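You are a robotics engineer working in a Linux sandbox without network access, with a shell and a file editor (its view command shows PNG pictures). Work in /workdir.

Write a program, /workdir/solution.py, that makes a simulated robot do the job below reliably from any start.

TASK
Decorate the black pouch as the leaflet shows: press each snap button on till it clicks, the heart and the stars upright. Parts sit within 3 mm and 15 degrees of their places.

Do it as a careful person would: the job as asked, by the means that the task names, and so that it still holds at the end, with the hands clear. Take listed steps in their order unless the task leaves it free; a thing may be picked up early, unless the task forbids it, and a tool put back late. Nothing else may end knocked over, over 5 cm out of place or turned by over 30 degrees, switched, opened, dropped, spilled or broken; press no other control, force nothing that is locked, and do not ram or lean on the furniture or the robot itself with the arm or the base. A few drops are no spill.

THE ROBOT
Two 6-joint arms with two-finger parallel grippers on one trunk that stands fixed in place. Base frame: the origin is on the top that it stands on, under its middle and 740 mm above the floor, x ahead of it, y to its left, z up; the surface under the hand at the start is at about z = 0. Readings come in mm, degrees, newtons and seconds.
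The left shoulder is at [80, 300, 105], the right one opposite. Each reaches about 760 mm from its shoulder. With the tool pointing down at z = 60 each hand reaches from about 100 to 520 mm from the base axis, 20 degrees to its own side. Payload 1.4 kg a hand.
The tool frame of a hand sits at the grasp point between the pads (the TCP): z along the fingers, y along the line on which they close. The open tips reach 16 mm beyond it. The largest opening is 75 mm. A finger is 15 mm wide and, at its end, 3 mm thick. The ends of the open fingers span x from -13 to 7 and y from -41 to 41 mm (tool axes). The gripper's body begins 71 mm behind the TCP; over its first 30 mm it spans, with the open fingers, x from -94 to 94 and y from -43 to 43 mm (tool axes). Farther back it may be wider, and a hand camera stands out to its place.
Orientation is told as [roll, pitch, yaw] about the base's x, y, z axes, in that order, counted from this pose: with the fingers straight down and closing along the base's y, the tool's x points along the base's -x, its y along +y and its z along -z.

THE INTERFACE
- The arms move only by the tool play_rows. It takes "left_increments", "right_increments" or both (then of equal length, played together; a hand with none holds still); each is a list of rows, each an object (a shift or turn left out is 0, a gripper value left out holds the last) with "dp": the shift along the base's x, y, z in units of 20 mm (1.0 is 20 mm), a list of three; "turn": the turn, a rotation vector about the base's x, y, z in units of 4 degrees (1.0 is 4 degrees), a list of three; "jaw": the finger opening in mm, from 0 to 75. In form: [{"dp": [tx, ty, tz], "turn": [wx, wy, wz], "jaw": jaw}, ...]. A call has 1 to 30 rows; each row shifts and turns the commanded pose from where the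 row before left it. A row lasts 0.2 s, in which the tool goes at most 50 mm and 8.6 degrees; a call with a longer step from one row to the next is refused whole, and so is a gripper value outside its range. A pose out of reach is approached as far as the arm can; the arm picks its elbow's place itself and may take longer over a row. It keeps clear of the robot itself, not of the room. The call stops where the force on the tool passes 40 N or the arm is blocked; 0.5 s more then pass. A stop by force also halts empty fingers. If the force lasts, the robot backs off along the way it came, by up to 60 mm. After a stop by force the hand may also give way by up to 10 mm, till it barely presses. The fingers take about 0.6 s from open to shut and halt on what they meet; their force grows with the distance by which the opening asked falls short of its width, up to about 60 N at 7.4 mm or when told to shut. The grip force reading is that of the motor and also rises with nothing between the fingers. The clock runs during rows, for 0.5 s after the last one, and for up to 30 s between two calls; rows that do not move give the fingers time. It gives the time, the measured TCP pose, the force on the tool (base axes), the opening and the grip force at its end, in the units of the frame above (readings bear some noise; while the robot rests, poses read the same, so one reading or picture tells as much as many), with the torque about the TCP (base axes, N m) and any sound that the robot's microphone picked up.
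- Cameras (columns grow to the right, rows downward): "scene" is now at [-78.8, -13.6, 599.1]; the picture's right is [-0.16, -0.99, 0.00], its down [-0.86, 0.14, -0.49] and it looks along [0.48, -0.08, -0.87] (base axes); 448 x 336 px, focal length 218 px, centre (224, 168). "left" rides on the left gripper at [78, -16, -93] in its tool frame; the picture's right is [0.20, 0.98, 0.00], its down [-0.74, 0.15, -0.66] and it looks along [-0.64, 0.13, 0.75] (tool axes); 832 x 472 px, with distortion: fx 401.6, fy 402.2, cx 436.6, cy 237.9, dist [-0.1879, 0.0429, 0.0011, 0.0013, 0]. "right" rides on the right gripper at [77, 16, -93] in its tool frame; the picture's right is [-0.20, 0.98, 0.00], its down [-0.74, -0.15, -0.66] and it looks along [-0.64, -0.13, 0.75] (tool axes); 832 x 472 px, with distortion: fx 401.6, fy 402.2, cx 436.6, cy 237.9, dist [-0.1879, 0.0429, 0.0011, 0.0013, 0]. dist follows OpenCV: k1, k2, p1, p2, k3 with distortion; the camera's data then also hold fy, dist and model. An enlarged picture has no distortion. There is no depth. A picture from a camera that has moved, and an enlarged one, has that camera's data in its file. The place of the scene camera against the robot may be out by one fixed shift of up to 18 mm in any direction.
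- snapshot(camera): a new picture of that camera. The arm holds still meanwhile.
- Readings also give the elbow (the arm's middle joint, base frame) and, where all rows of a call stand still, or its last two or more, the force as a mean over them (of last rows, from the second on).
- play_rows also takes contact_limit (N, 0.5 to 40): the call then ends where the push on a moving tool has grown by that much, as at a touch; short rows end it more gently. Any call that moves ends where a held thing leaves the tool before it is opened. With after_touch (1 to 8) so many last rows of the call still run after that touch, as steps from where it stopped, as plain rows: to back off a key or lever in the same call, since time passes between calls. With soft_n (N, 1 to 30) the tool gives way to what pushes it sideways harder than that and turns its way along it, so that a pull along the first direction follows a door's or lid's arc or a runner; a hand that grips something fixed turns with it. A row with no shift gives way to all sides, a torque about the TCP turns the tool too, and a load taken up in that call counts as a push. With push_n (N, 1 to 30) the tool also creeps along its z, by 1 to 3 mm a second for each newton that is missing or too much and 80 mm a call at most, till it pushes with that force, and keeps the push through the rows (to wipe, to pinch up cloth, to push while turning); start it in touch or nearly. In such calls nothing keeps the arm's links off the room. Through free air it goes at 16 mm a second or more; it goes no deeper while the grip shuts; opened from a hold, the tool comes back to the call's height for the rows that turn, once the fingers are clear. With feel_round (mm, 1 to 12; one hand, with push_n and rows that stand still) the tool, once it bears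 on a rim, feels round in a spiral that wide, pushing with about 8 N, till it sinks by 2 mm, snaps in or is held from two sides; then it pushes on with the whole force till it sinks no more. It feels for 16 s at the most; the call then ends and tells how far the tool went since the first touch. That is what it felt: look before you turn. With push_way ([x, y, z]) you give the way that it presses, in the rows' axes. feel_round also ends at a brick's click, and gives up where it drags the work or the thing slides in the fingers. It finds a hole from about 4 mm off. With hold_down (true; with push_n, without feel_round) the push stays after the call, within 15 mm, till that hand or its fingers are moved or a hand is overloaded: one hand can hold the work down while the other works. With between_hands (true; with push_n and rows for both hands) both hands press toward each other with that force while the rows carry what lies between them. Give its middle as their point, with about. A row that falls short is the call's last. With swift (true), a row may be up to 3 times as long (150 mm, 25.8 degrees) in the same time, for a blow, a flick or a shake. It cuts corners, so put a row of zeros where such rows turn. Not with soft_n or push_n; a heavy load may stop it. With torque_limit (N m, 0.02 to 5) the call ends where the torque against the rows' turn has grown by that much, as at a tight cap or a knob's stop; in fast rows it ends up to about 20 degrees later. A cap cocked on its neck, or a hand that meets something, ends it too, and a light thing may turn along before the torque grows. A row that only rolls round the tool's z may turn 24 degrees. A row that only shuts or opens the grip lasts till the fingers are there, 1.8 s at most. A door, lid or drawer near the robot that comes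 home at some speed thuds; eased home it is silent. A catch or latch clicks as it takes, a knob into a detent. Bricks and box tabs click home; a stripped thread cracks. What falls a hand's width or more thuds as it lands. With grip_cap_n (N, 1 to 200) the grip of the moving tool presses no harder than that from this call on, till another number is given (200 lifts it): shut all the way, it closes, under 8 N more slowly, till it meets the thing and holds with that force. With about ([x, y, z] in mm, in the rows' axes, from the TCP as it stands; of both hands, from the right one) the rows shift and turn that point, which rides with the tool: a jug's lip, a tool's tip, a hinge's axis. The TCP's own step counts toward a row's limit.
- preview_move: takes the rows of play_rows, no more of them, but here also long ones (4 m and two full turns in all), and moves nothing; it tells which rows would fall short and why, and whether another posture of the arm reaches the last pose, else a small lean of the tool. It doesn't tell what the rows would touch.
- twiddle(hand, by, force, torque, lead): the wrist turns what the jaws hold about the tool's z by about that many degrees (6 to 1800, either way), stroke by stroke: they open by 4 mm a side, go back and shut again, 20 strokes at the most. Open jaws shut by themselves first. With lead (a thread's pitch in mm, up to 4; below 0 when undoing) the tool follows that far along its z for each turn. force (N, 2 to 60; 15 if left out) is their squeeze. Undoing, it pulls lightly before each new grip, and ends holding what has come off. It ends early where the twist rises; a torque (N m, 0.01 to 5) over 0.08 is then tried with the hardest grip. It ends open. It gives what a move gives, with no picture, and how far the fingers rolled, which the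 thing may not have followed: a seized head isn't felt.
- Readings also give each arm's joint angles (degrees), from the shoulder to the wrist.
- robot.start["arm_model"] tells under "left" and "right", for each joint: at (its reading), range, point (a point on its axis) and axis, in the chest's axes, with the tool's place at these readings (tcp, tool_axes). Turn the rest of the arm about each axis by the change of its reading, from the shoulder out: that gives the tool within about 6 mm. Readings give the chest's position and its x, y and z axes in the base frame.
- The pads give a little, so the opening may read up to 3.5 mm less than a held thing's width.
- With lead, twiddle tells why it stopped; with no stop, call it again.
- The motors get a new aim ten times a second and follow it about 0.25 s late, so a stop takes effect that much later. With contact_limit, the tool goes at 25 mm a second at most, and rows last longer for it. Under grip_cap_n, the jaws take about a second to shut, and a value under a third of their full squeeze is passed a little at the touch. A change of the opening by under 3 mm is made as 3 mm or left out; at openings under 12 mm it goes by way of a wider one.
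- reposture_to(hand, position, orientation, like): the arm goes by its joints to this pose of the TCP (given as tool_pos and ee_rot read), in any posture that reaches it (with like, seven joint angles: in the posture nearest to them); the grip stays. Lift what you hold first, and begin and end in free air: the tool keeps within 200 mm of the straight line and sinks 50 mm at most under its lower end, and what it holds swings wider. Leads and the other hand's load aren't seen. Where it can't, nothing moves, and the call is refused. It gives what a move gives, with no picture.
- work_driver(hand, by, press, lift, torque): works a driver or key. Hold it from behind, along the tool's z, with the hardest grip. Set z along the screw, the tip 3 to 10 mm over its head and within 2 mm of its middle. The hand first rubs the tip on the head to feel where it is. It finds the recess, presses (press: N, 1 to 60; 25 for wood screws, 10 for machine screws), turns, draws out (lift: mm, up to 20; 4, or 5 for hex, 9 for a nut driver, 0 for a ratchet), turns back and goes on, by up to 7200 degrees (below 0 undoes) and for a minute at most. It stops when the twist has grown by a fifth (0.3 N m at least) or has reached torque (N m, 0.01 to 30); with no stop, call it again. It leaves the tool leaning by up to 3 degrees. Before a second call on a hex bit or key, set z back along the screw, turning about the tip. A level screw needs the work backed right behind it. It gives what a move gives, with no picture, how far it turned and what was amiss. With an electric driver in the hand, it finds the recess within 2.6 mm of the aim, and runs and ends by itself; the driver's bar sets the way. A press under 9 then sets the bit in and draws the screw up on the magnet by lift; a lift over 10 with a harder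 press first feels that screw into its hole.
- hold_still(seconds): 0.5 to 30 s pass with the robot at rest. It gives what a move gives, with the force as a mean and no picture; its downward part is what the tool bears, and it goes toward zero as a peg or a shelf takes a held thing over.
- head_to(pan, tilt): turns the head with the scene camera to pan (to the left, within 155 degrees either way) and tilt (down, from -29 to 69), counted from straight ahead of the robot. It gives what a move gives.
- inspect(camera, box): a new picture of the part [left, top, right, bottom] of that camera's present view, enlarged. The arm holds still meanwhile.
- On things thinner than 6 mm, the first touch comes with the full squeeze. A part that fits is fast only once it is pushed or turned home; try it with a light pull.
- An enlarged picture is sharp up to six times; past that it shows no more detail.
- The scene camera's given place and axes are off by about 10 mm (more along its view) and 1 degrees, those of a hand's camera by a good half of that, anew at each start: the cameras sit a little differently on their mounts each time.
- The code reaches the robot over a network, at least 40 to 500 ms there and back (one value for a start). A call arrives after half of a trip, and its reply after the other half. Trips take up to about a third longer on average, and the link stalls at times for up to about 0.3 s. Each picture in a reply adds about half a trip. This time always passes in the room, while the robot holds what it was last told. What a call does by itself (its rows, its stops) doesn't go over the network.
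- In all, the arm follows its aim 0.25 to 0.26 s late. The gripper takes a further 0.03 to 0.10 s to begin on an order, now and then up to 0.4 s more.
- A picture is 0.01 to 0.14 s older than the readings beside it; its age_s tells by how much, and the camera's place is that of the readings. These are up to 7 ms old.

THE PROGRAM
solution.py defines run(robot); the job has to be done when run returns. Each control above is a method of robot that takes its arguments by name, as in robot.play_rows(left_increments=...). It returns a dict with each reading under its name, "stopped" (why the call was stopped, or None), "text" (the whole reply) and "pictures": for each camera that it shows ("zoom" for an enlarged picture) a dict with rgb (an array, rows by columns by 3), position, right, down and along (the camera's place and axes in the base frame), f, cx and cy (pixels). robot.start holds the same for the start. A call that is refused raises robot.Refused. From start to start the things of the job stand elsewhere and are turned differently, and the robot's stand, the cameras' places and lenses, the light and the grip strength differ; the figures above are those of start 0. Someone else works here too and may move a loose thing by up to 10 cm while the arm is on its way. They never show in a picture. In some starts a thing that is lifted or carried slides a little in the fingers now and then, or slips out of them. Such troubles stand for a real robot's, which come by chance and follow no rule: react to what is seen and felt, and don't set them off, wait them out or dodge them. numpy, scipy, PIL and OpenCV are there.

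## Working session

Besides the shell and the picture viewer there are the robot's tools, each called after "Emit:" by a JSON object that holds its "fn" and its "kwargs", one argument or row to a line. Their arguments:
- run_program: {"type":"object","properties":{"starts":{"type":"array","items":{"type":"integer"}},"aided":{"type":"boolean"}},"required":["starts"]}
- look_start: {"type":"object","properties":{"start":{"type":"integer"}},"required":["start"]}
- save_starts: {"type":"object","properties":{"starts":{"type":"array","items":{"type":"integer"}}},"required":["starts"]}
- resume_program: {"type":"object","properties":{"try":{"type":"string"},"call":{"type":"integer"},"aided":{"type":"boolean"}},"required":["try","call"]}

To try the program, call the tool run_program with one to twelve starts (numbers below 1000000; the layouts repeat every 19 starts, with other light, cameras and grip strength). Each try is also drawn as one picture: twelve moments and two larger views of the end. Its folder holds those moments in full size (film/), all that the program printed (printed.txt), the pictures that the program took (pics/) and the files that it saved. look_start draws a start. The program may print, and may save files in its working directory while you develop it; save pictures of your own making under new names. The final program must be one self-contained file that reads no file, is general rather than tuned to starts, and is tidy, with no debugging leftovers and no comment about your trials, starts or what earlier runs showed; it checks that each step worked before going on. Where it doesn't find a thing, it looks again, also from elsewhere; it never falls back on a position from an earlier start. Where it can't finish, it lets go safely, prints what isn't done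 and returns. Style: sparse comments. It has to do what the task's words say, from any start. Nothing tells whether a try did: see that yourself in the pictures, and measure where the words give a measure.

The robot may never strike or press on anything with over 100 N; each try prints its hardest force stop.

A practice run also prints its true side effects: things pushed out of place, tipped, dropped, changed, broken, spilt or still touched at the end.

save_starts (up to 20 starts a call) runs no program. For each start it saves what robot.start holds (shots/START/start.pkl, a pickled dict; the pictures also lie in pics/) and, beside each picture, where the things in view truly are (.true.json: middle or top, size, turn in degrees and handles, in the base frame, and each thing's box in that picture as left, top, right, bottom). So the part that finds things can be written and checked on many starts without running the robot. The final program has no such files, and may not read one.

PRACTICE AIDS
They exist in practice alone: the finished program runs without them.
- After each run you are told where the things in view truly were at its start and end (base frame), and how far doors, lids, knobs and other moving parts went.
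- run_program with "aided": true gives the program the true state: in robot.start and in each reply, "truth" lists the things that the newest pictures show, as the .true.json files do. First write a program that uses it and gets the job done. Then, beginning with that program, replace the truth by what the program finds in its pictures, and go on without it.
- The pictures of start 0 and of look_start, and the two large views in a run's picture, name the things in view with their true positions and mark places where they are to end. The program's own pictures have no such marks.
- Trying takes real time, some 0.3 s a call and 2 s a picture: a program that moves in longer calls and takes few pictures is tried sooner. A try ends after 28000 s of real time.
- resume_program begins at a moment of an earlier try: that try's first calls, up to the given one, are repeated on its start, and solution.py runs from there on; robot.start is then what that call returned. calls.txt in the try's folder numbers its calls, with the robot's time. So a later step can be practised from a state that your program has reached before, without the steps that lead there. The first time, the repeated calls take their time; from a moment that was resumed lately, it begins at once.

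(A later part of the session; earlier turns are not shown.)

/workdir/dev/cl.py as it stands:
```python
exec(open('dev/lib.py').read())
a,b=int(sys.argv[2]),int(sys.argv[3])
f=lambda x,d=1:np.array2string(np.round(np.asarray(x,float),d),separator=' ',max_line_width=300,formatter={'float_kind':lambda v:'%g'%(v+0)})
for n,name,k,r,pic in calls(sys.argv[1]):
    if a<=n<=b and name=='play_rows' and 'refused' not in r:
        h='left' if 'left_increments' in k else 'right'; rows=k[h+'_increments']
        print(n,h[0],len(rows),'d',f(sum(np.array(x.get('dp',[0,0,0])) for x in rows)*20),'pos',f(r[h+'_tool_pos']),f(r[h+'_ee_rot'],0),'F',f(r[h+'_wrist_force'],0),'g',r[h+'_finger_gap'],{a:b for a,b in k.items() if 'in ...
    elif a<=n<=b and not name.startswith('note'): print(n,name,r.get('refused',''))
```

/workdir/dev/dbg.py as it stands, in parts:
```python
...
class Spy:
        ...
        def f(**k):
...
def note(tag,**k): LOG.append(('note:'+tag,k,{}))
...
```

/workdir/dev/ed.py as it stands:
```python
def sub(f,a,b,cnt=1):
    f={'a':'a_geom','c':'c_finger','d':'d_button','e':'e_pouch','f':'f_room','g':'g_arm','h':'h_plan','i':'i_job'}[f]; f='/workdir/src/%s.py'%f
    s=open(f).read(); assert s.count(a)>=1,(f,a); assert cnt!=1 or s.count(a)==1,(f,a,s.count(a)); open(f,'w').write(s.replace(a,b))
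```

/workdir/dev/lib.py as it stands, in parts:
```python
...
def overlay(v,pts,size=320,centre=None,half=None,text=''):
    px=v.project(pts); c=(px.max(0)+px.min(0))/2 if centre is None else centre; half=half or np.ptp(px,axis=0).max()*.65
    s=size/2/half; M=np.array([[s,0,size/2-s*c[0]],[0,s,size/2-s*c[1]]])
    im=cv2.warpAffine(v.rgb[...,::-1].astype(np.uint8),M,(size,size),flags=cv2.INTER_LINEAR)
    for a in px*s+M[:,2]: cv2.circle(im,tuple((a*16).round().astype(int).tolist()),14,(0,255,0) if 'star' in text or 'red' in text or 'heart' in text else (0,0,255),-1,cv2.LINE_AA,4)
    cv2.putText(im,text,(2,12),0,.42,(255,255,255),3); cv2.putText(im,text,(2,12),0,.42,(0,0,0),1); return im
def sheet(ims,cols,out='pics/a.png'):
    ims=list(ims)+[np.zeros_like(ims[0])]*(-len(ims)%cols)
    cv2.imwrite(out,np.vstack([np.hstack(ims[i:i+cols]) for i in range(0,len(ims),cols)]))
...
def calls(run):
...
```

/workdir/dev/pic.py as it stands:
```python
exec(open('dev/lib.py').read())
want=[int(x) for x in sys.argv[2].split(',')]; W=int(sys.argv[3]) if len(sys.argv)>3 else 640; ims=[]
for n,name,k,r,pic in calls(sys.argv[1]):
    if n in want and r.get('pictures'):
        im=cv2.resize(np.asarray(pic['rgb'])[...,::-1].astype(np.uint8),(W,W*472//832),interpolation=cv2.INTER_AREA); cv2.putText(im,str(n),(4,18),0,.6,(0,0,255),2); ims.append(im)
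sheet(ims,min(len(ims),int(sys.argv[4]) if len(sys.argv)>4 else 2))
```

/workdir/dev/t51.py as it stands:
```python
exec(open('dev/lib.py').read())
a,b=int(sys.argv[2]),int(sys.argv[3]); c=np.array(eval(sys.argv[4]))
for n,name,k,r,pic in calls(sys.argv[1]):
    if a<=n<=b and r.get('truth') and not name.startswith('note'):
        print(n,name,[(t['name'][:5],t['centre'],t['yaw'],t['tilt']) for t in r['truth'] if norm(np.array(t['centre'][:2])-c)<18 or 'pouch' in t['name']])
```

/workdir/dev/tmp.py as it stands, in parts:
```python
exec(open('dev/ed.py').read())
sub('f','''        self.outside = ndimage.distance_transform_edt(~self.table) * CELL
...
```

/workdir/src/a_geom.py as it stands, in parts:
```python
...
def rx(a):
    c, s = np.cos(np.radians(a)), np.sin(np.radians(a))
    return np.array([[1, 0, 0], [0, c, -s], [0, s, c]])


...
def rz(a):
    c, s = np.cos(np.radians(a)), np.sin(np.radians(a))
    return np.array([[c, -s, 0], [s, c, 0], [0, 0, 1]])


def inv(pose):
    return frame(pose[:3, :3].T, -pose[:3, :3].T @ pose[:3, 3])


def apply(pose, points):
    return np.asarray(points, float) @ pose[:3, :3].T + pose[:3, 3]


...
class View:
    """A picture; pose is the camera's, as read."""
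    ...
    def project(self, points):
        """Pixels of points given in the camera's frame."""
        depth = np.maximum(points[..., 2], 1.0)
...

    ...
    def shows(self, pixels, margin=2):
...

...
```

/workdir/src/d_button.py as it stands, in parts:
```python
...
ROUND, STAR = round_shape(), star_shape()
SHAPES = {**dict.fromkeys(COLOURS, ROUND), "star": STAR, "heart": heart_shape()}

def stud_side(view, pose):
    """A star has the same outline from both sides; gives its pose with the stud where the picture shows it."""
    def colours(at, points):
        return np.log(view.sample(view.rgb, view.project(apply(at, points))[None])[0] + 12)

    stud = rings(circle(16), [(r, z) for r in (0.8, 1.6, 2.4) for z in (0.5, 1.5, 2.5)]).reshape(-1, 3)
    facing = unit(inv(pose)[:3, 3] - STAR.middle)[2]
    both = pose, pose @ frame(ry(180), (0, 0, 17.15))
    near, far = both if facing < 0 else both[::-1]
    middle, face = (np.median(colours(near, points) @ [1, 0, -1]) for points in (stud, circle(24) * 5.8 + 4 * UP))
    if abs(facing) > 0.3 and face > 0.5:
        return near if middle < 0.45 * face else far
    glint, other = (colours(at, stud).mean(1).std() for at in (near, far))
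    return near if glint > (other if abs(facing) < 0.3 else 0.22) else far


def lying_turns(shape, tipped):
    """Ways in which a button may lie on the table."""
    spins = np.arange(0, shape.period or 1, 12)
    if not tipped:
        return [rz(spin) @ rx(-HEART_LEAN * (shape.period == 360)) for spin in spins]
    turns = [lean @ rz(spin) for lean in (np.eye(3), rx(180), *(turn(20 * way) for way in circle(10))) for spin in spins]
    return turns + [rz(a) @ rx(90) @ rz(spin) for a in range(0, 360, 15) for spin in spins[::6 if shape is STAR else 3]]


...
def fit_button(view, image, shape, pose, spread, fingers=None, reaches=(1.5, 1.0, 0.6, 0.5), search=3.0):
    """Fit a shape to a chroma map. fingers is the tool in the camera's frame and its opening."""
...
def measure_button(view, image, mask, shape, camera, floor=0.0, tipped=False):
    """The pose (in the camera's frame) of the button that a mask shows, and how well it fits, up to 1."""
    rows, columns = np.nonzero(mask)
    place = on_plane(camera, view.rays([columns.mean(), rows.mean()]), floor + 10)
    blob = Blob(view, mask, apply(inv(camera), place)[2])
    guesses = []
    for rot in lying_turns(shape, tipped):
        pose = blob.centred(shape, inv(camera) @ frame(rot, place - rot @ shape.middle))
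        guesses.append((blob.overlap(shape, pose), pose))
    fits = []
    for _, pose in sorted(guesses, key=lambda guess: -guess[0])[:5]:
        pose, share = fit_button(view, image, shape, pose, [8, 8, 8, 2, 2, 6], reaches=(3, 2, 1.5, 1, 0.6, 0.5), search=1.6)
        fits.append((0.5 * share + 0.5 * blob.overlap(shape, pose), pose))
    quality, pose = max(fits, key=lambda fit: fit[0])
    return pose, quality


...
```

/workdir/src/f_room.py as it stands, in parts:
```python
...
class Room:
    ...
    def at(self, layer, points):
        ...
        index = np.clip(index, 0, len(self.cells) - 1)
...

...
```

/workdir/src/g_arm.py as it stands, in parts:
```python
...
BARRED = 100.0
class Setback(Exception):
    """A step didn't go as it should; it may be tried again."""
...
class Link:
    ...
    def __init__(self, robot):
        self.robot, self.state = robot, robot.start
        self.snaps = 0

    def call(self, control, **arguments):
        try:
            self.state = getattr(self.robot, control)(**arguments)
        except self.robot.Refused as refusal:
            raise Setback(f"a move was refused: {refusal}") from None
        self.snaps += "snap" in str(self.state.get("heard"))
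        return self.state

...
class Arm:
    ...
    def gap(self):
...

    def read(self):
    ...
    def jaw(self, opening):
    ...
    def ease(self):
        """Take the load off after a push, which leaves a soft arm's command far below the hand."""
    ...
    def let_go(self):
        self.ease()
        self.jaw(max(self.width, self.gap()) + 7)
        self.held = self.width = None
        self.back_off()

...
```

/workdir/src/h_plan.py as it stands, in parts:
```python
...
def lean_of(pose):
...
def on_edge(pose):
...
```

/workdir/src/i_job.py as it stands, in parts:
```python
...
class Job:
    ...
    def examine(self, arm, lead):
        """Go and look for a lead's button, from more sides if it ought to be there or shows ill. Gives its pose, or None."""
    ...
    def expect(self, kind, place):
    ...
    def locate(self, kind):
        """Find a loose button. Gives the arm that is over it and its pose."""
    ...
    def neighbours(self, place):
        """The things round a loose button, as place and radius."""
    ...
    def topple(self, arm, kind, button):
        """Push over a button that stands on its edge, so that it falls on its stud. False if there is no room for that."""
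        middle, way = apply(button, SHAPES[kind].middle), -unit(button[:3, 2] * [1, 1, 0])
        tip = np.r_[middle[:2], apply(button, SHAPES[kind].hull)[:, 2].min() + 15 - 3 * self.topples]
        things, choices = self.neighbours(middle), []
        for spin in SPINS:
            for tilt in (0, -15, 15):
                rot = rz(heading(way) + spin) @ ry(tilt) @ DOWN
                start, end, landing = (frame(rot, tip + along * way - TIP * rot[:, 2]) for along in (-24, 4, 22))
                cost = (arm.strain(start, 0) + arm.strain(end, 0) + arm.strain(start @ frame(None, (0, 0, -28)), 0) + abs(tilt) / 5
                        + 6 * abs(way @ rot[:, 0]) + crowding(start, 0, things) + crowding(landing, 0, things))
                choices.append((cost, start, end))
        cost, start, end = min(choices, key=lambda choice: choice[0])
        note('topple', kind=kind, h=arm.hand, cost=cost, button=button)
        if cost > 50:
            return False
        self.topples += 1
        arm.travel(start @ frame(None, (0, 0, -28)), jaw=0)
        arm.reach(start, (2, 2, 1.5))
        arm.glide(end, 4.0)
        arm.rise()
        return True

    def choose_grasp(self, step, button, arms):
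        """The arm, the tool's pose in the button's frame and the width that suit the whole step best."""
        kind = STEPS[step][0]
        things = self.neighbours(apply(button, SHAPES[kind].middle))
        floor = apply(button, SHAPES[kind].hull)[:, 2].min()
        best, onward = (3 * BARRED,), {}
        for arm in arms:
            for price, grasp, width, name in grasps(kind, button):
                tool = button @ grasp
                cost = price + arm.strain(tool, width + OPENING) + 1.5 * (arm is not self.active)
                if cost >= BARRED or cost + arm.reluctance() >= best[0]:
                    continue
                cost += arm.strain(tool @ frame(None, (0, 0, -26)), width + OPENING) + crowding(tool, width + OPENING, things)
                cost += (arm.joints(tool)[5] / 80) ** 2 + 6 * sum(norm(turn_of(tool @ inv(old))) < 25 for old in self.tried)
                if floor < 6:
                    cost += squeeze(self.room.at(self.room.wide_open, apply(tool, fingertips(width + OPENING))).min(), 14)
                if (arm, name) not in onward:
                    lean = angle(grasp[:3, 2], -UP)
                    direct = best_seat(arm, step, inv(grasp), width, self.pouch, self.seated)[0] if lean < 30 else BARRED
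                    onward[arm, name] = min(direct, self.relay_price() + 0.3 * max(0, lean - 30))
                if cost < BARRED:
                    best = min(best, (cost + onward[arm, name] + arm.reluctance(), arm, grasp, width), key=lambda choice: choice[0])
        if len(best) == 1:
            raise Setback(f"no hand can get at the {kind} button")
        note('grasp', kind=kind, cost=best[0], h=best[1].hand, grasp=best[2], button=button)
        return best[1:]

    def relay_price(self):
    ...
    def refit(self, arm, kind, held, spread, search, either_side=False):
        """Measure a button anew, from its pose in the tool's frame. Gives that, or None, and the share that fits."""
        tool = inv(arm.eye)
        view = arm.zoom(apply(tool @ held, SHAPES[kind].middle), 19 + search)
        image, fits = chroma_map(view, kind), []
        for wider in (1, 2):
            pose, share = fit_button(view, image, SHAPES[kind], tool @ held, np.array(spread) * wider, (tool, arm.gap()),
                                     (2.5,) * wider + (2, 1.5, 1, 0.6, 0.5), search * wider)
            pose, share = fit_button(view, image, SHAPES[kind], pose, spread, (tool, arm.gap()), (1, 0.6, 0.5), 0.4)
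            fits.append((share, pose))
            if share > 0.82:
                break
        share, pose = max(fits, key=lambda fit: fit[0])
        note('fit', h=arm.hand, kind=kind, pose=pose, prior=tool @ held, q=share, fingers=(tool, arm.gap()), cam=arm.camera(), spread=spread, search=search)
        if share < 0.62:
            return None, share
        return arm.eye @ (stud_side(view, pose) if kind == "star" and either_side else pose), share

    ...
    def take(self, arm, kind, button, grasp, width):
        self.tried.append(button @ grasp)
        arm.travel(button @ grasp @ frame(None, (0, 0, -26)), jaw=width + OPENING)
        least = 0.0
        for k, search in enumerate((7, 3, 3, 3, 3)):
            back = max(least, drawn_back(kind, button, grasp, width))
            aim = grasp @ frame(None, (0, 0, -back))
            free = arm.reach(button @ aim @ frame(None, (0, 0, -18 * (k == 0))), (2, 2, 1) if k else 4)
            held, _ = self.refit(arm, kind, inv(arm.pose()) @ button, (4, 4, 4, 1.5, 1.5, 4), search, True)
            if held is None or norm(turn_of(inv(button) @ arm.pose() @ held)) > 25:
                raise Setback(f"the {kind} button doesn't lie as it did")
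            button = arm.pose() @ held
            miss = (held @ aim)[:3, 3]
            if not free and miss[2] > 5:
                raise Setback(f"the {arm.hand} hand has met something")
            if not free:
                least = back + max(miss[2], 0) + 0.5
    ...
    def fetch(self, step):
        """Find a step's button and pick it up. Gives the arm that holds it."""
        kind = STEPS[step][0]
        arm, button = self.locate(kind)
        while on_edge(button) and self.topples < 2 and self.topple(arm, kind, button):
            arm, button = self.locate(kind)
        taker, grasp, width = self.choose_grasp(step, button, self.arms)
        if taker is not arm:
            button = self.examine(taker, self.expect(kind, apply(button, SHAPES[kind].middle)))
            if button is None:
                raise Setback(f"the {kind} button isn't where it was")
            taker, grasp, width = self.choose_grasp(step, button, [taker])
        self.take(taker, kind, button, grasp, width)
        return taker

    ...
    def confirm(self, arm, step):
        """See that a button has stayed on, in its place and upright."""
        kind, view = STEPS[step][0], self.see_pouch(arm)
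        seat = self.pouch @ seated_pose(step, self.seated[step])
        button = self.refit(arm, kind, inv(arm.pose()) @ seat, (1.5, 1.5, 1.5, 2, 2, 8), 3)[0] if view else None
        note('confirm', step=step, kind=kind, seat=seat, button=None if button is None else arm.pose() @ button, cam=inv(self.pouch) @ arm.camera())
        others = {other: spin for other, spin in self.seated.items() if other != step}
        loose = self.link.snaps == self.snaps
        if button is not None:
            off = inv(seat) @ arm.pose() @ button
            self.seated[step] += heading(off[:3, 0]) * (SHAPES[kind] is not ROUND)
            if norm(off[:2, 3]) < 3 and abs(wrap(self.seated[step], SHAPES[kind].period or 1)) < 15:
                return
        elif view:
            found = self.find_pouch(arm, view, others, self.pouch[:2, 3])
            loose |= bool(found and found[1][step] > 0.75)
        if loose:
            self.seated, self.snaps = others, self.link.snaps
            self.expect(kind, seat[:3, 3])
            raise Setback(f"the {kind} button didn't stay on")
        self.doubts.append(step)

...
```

View /workdir/pics/a.png

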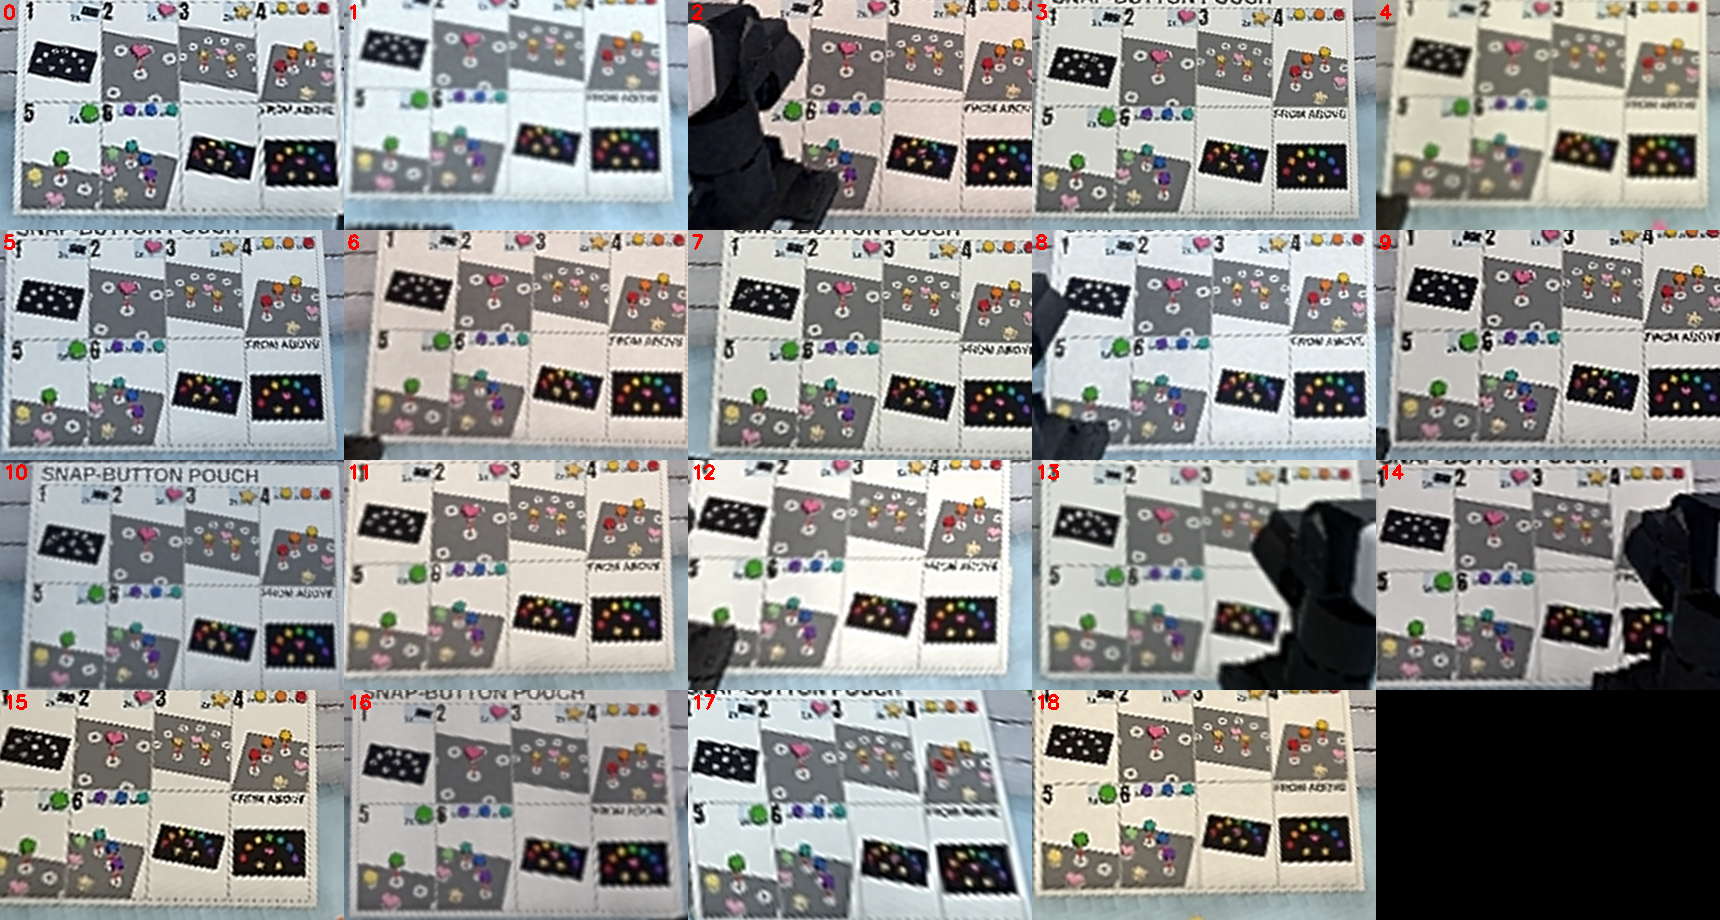

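```bash
cd /workdir; cp -r src src_bak8; cat > /tmp/e.py <<'E'
exec(open('dev/ed.py').read())
sub('g','''        self.snaps = 0

''','''        self.snaps, self.popped = 0, False

''')
sub('g','''        self.snaps += "snap" in str(self.state.get("heard"))
''','''        # A stud snaps as it goes home, and pops if it comes out again.
        heard = str(self.state.get("heard"))
        net = heard.count("snap") - heard.count("pop")
        self.snaps, self.popped = self.snaps + net, net < 0 or (self.popped and net == 0)
''')
sub('g','''        self.ease()
        self.jaw(max(self.width, self.gap()) + 7)
        self.held = self.width = None
''','''        """Open before easing off, since pads that still grip can draw a stud out."""
        self.jaw(max(self.width, self.gap()) + 7)
        self.held = self.width = None
        self.ease()
''')
sub('i','''        loose = self.link.snaps == self.snaps
        if button is not None:
''','''        loose = self.link.snaps <= self.snaps
        if button is not None and not (loose and self.link.popped):
''')
sub('i','''            self.seated, self.snaps = others, self.link.snaps
''','''            self.seated, self.snaps, self.link.popped = others, self.link.snaps, False
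''')
# on edge: grasp first
sub('i','''        arm, button = self.locate(kind)
        while on_edge(button) and self.topples < 2 and self.topple(arm, kind, button):
            arm, button = self.locate(kind)
        taker, grasp, width = self.choose_grasp(step, button, self.arms)
        if taker is not arm:
            button = self.examine(taker, self.expect(kind, apply(button, SHAPES[kind].middle)))
            if button is None:
                raise Setback(f"the {kind} button isn't where it was")
            taker, grasp, width = self.choose_grasp(step, button, [taker])
        self.take(taker, kind, button, grasp, width)
''','''        while True:
            arm, button = self.locate(kind)
            cost, taker, grasp, width = self.choose_grasp(step, button, self.arms)
            awkward = on_edge(button) and (cost > 90 or arm.setbacks > 1)
            if not (awkward and self.topples < 2 and self.topple(arm, kind, button)):
                break
        if taker not in (None, arm):
            button = self.examine(taker, self.expect(kind, apply(button, SHAPES[kind].middle)))
            if button is None:
                raise Setback(f"the {kind} button isn't where it was")
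            _, taker, grasp, width = self.choose_grasp(step, button, [taker])
        if taker is None:
            raise Setback(f"no hand can get at the {kind} button")
        self.take(taker, kind, button, grasp, width)
''')
sub('i','''        """The arm, the tool's pose in the button's frame and the width that suit the whole step best."""''','''        """The cost, the arm, the tool's pose in the button's frame and the width that suit the whole step best."""''')
sub('i','''        best, onward = (3 * BARRED,), {}
''','''        best, onward = (3 * BARRED, None, None, None), {}
''')
sub('i','''        if len(best) == 1:
            raise Setback(f"no hand can get at the {kind} button")
        note('grasp', kind=kind, cost=best[0], h=best[1].hand, grasp=best[2], button=button)
        return best[1:]
''','''        note('grasp' if best[1] else 'nograsp', kind=kind, cost=best[0], h=best[1] and best[1].hand, grasp=best[2], button=button)
        return best
''')
sub('i','''        things, choices = self.neighbours(middle), []
''','''        things, choices = self.neighbours(middle), []
        if self.room.at(self.room.wide_open, middle + 18 * way) < 20:
            return False
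''')
sub('d','''def stud_side(view, pose):
    """A star has the same outline from both sides; gives its pose with the stud where the picture shows it."""''','''def stud_side(view, pose, known=False):
    """A star has the same outline from both sides; gives its pose with the stud where the picture shows it.
    A known pose is turned over only by a plain view."""''')
sub('d','''    if abs(facing) > 0.3 and face > 0.5:
        return near if middle < 0.45 * face else far
''','''    if face > (0.25 if abs(facing) > 0.35 else 0.5) and abs(facing) > 0.3:
        return near if middle < 0.45 * face else far
    if known:
        return pose
''')
sub('i','stud_side(view, pose) if kind == "star" and either_side','stud_side(view, pose, True) if kind == "star" and either_side')
sub('d','''    return turns + [rz(a) @ rx(90) @ rz(spin) for a in range(0, 360, 15) for spin in spins[::6 if shape is STAR else 3]]''',
'''    turns += [rz(a) @ rx(90) @ rz(spin) for a in range(0, 360, 15) for spin in spins[::6 if shape is STAR else 3]]
    return turns + [rz(a) @ rx(lean) @ rz(spin) for lean in (45, 65, 135) for a in range(0, 360, 30) for spin in spins[::3]]''')
sub('d','''    for _, pose in sorted(guesses, key=lambda guess: -guess[0])[:5]:
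        pose, share = fit_button(view, image, shape, pose, [8, 8, 8, 2, 2, 6], reaches''','''    for _, pose in sorted(guesses, key=lambda guess: -guess[0])[:8 if tipped else 5]:
        pose, share = fit_button(view, image, shape, pose, [8, 8, 8, *(3 * [7] if tipped else [2, 2, 6])], reaches''')
sub('i','''(4, 4, 4, 1.5, 1.5, 4), search, True)''','''(4, 4, 4, *[1.5 if lean_of(button) < 35 else 4] * 2, 4), search, True)''')
E
python /tmp/e.py; python dev/build.py e12; python dev/rep.py runs/029_start25 60 140 measure,setback,grasp,shut | cut -c1-150 | head -30; cat src/f_room.py | sed -n 1,145p
```

```text
undefined place in top
2171 lines
62 measure r heart 0.95 ('[188.3 7.8 1.1]', 16)
62 grasp l 6.7 tilt 18 q [-74 17 110 52 -2 -70]
68 measure l heart 0.94 ('[192 5.1 5.9]', 18)
68 grasp l 5.1 tilt 18 q [-75 19 106 56 0 -67]
76 shut [1.2 -0.3 0.4] 26.2
80 STOP stopped in row 6 (left hand): the held thing left the tool; the commanded pose is now the measured one
80 setback 0 the left arm stopped: stopped in row 6 (left hand): the held thing left the tool; the commanded pose is now the measured one
90 measure l heart 0.0 False
100 measure l heart 0.0 False
114 measure l heart 0.0 False
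119 measure l heart 0.0 False
126 measure l heart 0.0 False


# ---------------------------------------------------------------- the table, and what the arms must keep clear of

JOINT_RANGE = {"left": np.array([(-173, 148), (-88, 118), (2, 175), (-88, 88), (-88, 88), (-118, 118)]),
               "right": np.array([(-148, 173), (-88, 118), (2, 175), (-88, 88), (-88, 88), (-118, 118)])}
LEAFLET_HALF, LEAFLET_DEPTH, LEAFLET_TOP, LEAFLET_LEAN = 210.0, 193.0, 265.0, np.radians(20)
HAND_BALLS = np.array([(-79, 28, -87, 16), (-79, -28, -87, 16), (-5, 28, -87, 16), (-5, -28, -87, 16),
                       (-44, 0, -108, 38), (-44, 0, -155, 38), (-40, 0, -55, 18)], float)
GUARD_BALLS = np.array([(85, -19, -119, 17), (-36, 0, -155, 37), (-71, 45, -65, 25), (-71, -45, -65, 25),
                        (-8, 48, -60, 23), (-8, -48, -60, 23), (0, 39, -2, 12), (0, -39, -2, 12)], float)
POLE = [([(8, 0, 81), (-121, 0, 371)], 23), ([(0, 0, 29), (-6, 0, 35)], 52)]
CELL = 5.0


def bulk(hand, q, gap):
    """Balls that cover the hand and the wrist, as centres and radii; the last two are the fingertips."""
    _, _, wrist, root, tool = links(hand, q)
    balls = np.r_[HAND_BALLS, [(78, -16 * SIDE[hand], -93, 20), (-12, gap / 2 + 6, -35, 18), (-12, -gap / 2 - 6, -35, 18),
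                               (0, gap / 2, 8, 9), (0, -gap / 2, 8, 9)]]
    motor = root + 58 * rz(q[0]) @ ry(q[1:4].sum() - 180)[:, 0]
    return np.r_[[wrist, motor], apply(tool, balls[:, :3])], np.r_[45, 35, balls[:, 3]]


def from_rod(points, a, b):
    t = np.clip((points - a) @ (b - a) / ((b - a) @ (b - a)), 0, 1)
    return norm(points - a - t[:, None] * (b - a))


def self_clearance(hand, q):
    """The room between a hand and the robot's own parts, as far as the arm insists on it."""
    shoulder, elbow, wrist, root, tool = links(hand, q)
    motor = root + rz(q[0]) @ ry(q[1:4].sum() - 180) @ [80, 0, -7]
    centres = np.r_[apply(tool, GUARD_BALLS[:, :3] * [1, SIDE[hand], 1]), [motor], np.linspace(wrist, elbow, 6)[:4]]
    radii = np.r_[GUARD_BALLS[:, 3], 27, 56, 39, 39, 39]
    plates = [(foot(side) + [(0, -71, 42), (0, 71, 42)], 41) for side in SIDE]
    gaps = [from_rod(centres, *np.array(ends)) - radii - r for ends, r in plates + POLE]
    return min(np.min(gaps), (from_rod(centres, shoulder, elbow) - radii - 45)[:-4].min())


def skeleton(hand, q):
    """Balls that cover a whole arm."""
    shoulder, elbow, wrist, root, _ = links(hand, q)
    centres, radii = bulk(hand, q, 75)
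    rods = np.r_[np.linspace(foot(hand), shoulder, 4), np.linspace(shoulder, elbow, 9), np.linspace(elbow, wrist, 9), [root]]
    return np.r_[rods, centres], np.r_[np.full(len(rods), 48.0), radii]


def robot_mask(view, joints):
    """The pixels of a scene picture that the arms and the camera's pole may cover."""
    mask = np.zeros(view.grey.shape, np.uint8)
    parts = [(np.linspace((0, 0, 0), (-95, 0, 380), 16), np.r_[42, np.full(15, 16.0)])]
    for hand, q in joints.items():
        parts += [skeleton(hand, q), (foot(hand) + np.outer([-70, -35, 35, 70], (0, 1, 0)), np.full(4, 40.0))]
    for centres, radii in parts:
        for point, radius in zip(apply(inv(view.pose), centres), radii):
            if point[2] > 80:
                middle = np.clip(view.project(point), -9999, 9999).astype(int).tolist()
                cv2.circle(mask, middle, int((radius + 16) * view.f[0] * norm(point) / point[2] ** 2), 1, -1)
    return mask > 0


class Room:
    """A map of the table from the scene camera, with the leaflet and the wall behind it."""

    def __init__(self):
        self.cells = grid((250, 0), (900, 900), CELL, 0)
        self.seen, self.mat, self.pale, self.dark = np.zeros((4, *self.cells.shape[:2]), bool)
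        self.table = np.ones_like(self.mat)
        self.open = self.wide_open = self.outside = np.zeros(self.mat.shape)
        self.leaflet = self.wall = None

    def at(self, layer, points):
        index = np.rint((np.asarray(points)[..., :2] - self.cells[0, 0, :2]) / CELL).astype(int)
        index = np.clip(index, 0, len(self.cells) - 1)
        return layer[index[..., 1], index[..., 0]]

    def add(self, view, balance, hidden):
        local = apply(inv(view.pose), self.cells)
        pixels = view.project(local)
        tint = tints(view, balance)
        mat = mat_map(tint)
        level = tint[2] - np.median(tint[2][mat] if mat.any() else tint[2])
        seen = view.shows(pixels) & (local[..., 2] > 50) & (view.sample(hidden.astype(np.float32), pixels) == 0)
        pale = ~mat & (level > -0.7) & (np.abs(tint[0] + 0.2) < 0.13)
        self.seen |= seen
        for layer, image in ((self.mat, mat), (self.pale, pale), (self.dark, level < -0.85)):
            layer[seen] = view.sample(image.astype(np.float32), pixels)[seen] > 0.5
        large = ndimage.binary_opening(self.seen & ~self.mat, np.ones((9, 9)))
        self.open = ndimage.distance_transform_edt(self.mat) * CELL
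        self.wide_open = ndimage.distance_transform_edt(~large) * CELL

    def find_bounds(self):
        """Find the mat's outline, then the leaflet's foot within it, then the wall and the mat's other edges."""
        solid = cv2.morphologyEx(self.mat.astype(np.uint8), cv2.MORPH_OPEN, np.ones((7, 7)))
        count, labels = cv2.connectedComponents(cv2.dilate(solid, np.ones((25, 25))))
        if count < 2:
            return False
        solid = (solid > 0) & (labels == 1 + np.bincount(labels[solid > 0])[1:].argmax())
        hull = cv2.convexHull(cv2.findNonZero(solid.astype(np.uint8)))
        self.table = cv2.fillConvexPoly(np.zeros(solid.shape, np.uint8), hull, 1) > 0
        inner = ndimage.distance_transform_edt(self.table) * CELL > 45
        level = np.select([self.pale, self.mat, self.seen], [1, -1, -0.5], 0).astype(np.float32)
        best = 0.25, None
        for way in np.arange(-90, 90.1, 1.5):
            points = grid((450, 0), (350, 800), CELL, 0) @ rz(way).T
            strip = cv2.blur(self.at(level, points), (3, int(2 * LEAFLET_HALF / CELL) + 1))
            step = (strip[:, 4:] - strip[:, :-4]) / 2 * self.at(inner, points[:, 2:-2])
            k = np.unravel_index(step.argmax(), step.shape)
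            if step[k] > best[0]:
                best = step[k], frame(rz(way), points[:, 2:-2][k])
        if best[1] is None:
            return False
        self.leaflet = best[1]
        ways = [self.leaflet[:3, :3] @ rz(a)[:, 0] for a in np.arange(-16, 16.1, 1)]
        depths = [self.cells[solid] @ way for way in ways]
        k = np.argmax([(depth > depth.max() - 15).sum() for depth in depths])
        self.wall = ways[k], max(depths[k].max(), self.leaflet[:3, 3] @ ways[k] + LEAFLET_DEPTH)
        level = (self.cells @ rz(heading(ways[k])))[..., :2]
        self.outside = np.maximum(level - level[solid].max(0), level[solid].min(0) - level).max(-1)
        return True

    def clearance(self, centres, radii):
        if self.leaflet is None:
            return np.inf
        x, y, z = apply(inv(self.leaflet), centres).T
        face = (np.abs(x - LEAFLET_DEPTH / 2) - LEAFLET_DEPTH / 2) * np.cos(LEAFLET_LEAN) + z * np.sin(LEAFLET_LEAN)
        gaps = np.c_[face, np.abs(y) - LEAFLET_HALF - 10, z - LEAFLET_TOP]
        leaflet = norm(np.maximum(gaps, 0)) + np.minimum(gaps.max(1), 0)
        return (np.minimum(leaflet, self.wall[1] - 15 - centres @ self.wall[0]) - radii).min()

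    def open_table(self, place):
        """Whether a place that a camera sees is on the mat, and not a picture on the leaflet."""
        if self.leaflet is None:
            return True
        x, y, _ = apply(inv(self.leaflet), place)
        pictured = x > 0 and abs(y) < LEAFLET_HALF + 5 + 0.45 * x
        return place @ self.wall[0] < self.wall[1] and self.at(self.outside, place) < 30 and not pictured

    def dark_places(self):
        """Where the pouch may be, the likeliest first."""
        share = cv2.blur((self.dark & self.table).astype(np.float32), (21, 21))
        share = cv2.GaussianBlur(share, (0, 0), 5)
        top = (share == ndimage.maximum_filter(share, 25)) & (share > 0.25)
        return [place for place in self.cells[top][np.argsort(-share[top])] if self.open_table(place)][:4]
```

```bash
cd /workdir; python dev/cl.py runs/029_start25 77 101 | cut -c1-150; python dev/t51.py runs/029_start25 80 80 "(0,0)" ; python - <<'E'
exec(open('dev/lib.py').read())
for n,name,k,r,pic in calls('runs/029_start25'):
    if n in(80,81,82,85,89) and r.get('truth'): print(n,[(t['name'][:8],t['centre'],t['yaw'],t['tilt']) for t in r['truth'] if 'heart' in t['name']])
E
python dev/pic.py runs/029_start25 86,89,90,99 640 2
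```

```text
77 l 3 d [0 0 14] pos [172.4 16.9 31.9] [-2 -1 -140] F [-1 3 -1] g 26.2    
78 inspect 
79 l 6 d [0 -0.1 32.7] pos [172.3 17.1 64.2] [-2 -1 -140] F [0 0 -1] g 26.2    
80 l 23 d [179.7 74.9 -1.1] pos [210.1 31.5 66.9] [2 -1 -111] F [0 -1 0] g 0.0  stopped in row 6 (left hand): the held thing left the tool;   
81 l 2 d [0 0 0] pos [210.2 31.5 66.8] [2 -1 -111] F [0 0 1] g 0.0    
82 l 11 d [5.1 -11.7 -1] pos [215.4 19.9 66.2] [0 2 -59] F [-1 2 -1] g 75.0    
83 snapshot 
84 l 9 d [4.3 4.5 -0.7] pos [220.2 24.6 64] [1 2 -24] F [0 -1 0] g 75.0    
85 snapshot 
86 l 14 d [-11.2 -5.5 1.6] pos [208.5 19.4 67.4] [-1 2 -94] F [0 2 -1] g 75.0    
87 snapshot 
88 l 24 d [-46.2 327.2 -1] pos [164.4 347.1 65.8] [1 14 50] F [-1 1 1] g 75.0    
89 snapshot 
90 inspect 
91 l 15 d [-217.1 88 60] pos [-52.1 434.3 124.7] [0 2 131] F [1 0 -1] g 75.0    
92 head_to 
93 inspect 
94 head_to 
95 inspect 
96 head_to 
97 inspect 
98 l 15 d [207 -72 -56.4] pos [152.5 363.9 70.7] [1 26 56] F [0 1 1] g 75.0    
99 snapshot 
100 inspect 
101 l 8 d [-50.4 91.5 65] pos [104.3 453.7 132.6] [0 3 76] F [1 0 -1] g 0.0    
80 play_rows [('leath', [346.0, 88.0, 7.0], -95.0, 0)]
80 [('heart sn', [150.0, -17.0, 7.0], 76.0, 180)]
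81 [('heart sn', [150.0, -17.0, 7.0], 76.0, 180)]
82 [('heart sn', [150.0, -17.0, 7.0], 76.0, 180)]
85 [('heart sn', [150.0, -17.0, 7.0], 76.0, 180)]
89 [('heart sn', [150.0, -17.0, 7.0], 76.0, 180)]
```

View /workdir/pics/a.png

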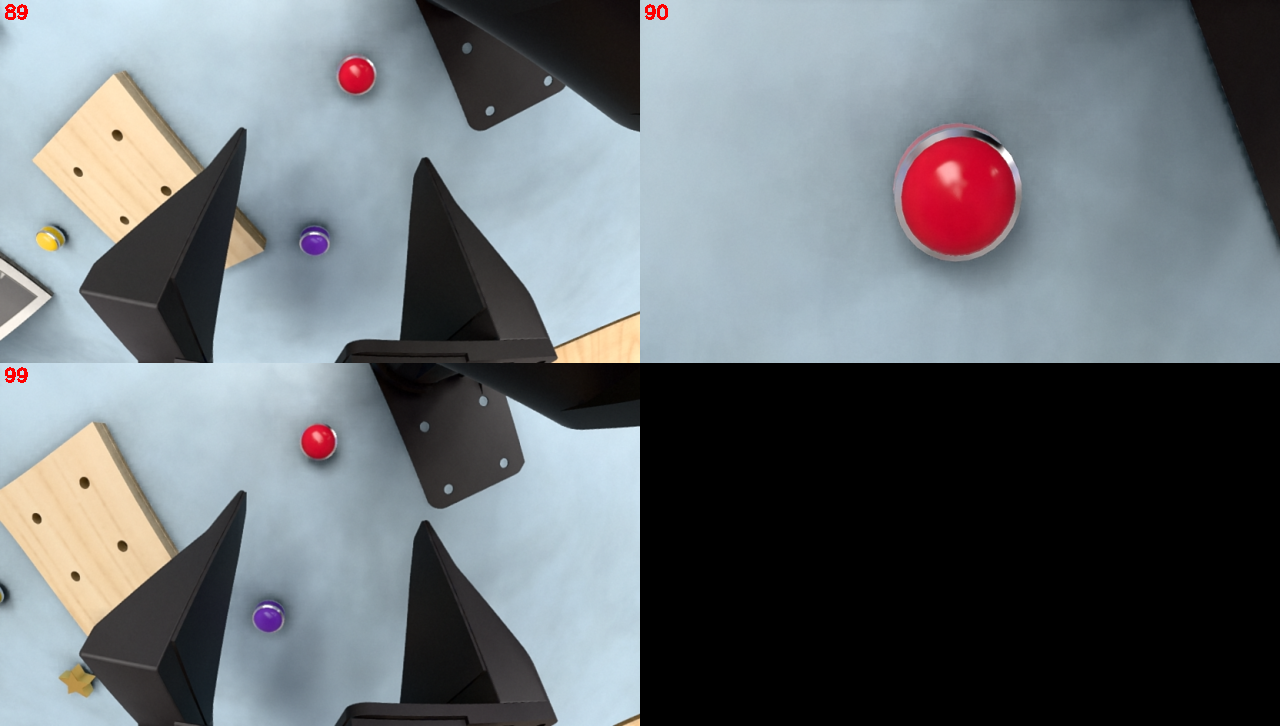

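```bash
cd /workdir; cat > dev/t56.py <<'E'
exec(open('dev/lib.py').read())
ims=[]
for run in ('runs/029_start25','runs/028_start25'):
  heart=None
  for n,name,k,r,pic in calls(run):
    for t in r.get('truth') or []:
        if 'heart' in t['name']: heart=t
    if r.get('pictures') and heart and heart['tilt']>100 and len(ims)<18:
        v=View(pic); q=apply(inv(v.pose),heart['centre']); 
        if q[2]<20: continue
        px=v.project(q)
        if v.shows(px[None],15)[0]:
            ims.append(overlay(v,np.array([[0,0,1e-3]])+q*0+[1e4,0,1],220,px,45*v.f[0]/q[2],text='%d %s'%(n,k['camera'])))
sheet(ims,6)
E
python dev/t56.py
```

```text
<string>:14: RuntimeWarning: invalid value encountered in cast
Traceback (most recent call last):
  File "/workdir/dev/t56.py", line 13, in <module>
    ims.append(overlay(v,np.array([[0,0,1e-3]])+q*0+[1e4,0,1],220,px,45*v.f[0]/q[2],text='%d %s'%(n,k['camera'])))
               ~~~~~~~^^^^^^^^^^^^^^^^^^^^^^^^^^^^^^^^^^^^^^^^^^^^^^^^^^^^^^^^^^^^^^^^^^^^^^^^^^^^^^^^^^^^^^^^^^^
  File "<string>", line 14, in overlay
cv2.error: OpenCV(4.12.0) :-1: error: (-5:Bad argument) in function 'circle'
> Overload resolution failed:
>  - Can't parse 'center'. Sequence item with index 0 has a wrong type
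>  - Can't parse 'center'. Sequence item with index 0 has a wrong type
```

View /workdir/pics/a.png

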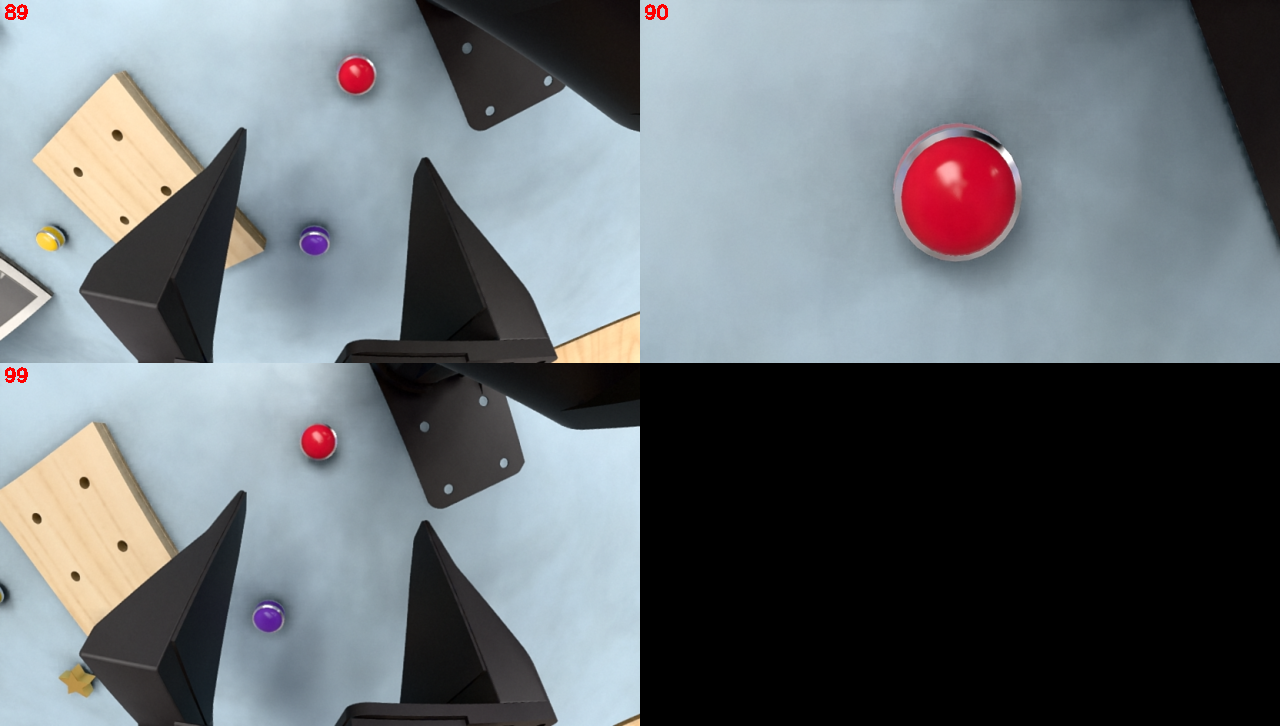

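```bash
cd /workdir; sed -i 's/np.array(\[\[0,0,1e-3\]\])+q\*0+\[1e4,0,1\]/q[None]/' dev/t56.py; python dev/t56.py && echo ok
```

```text
ok
```

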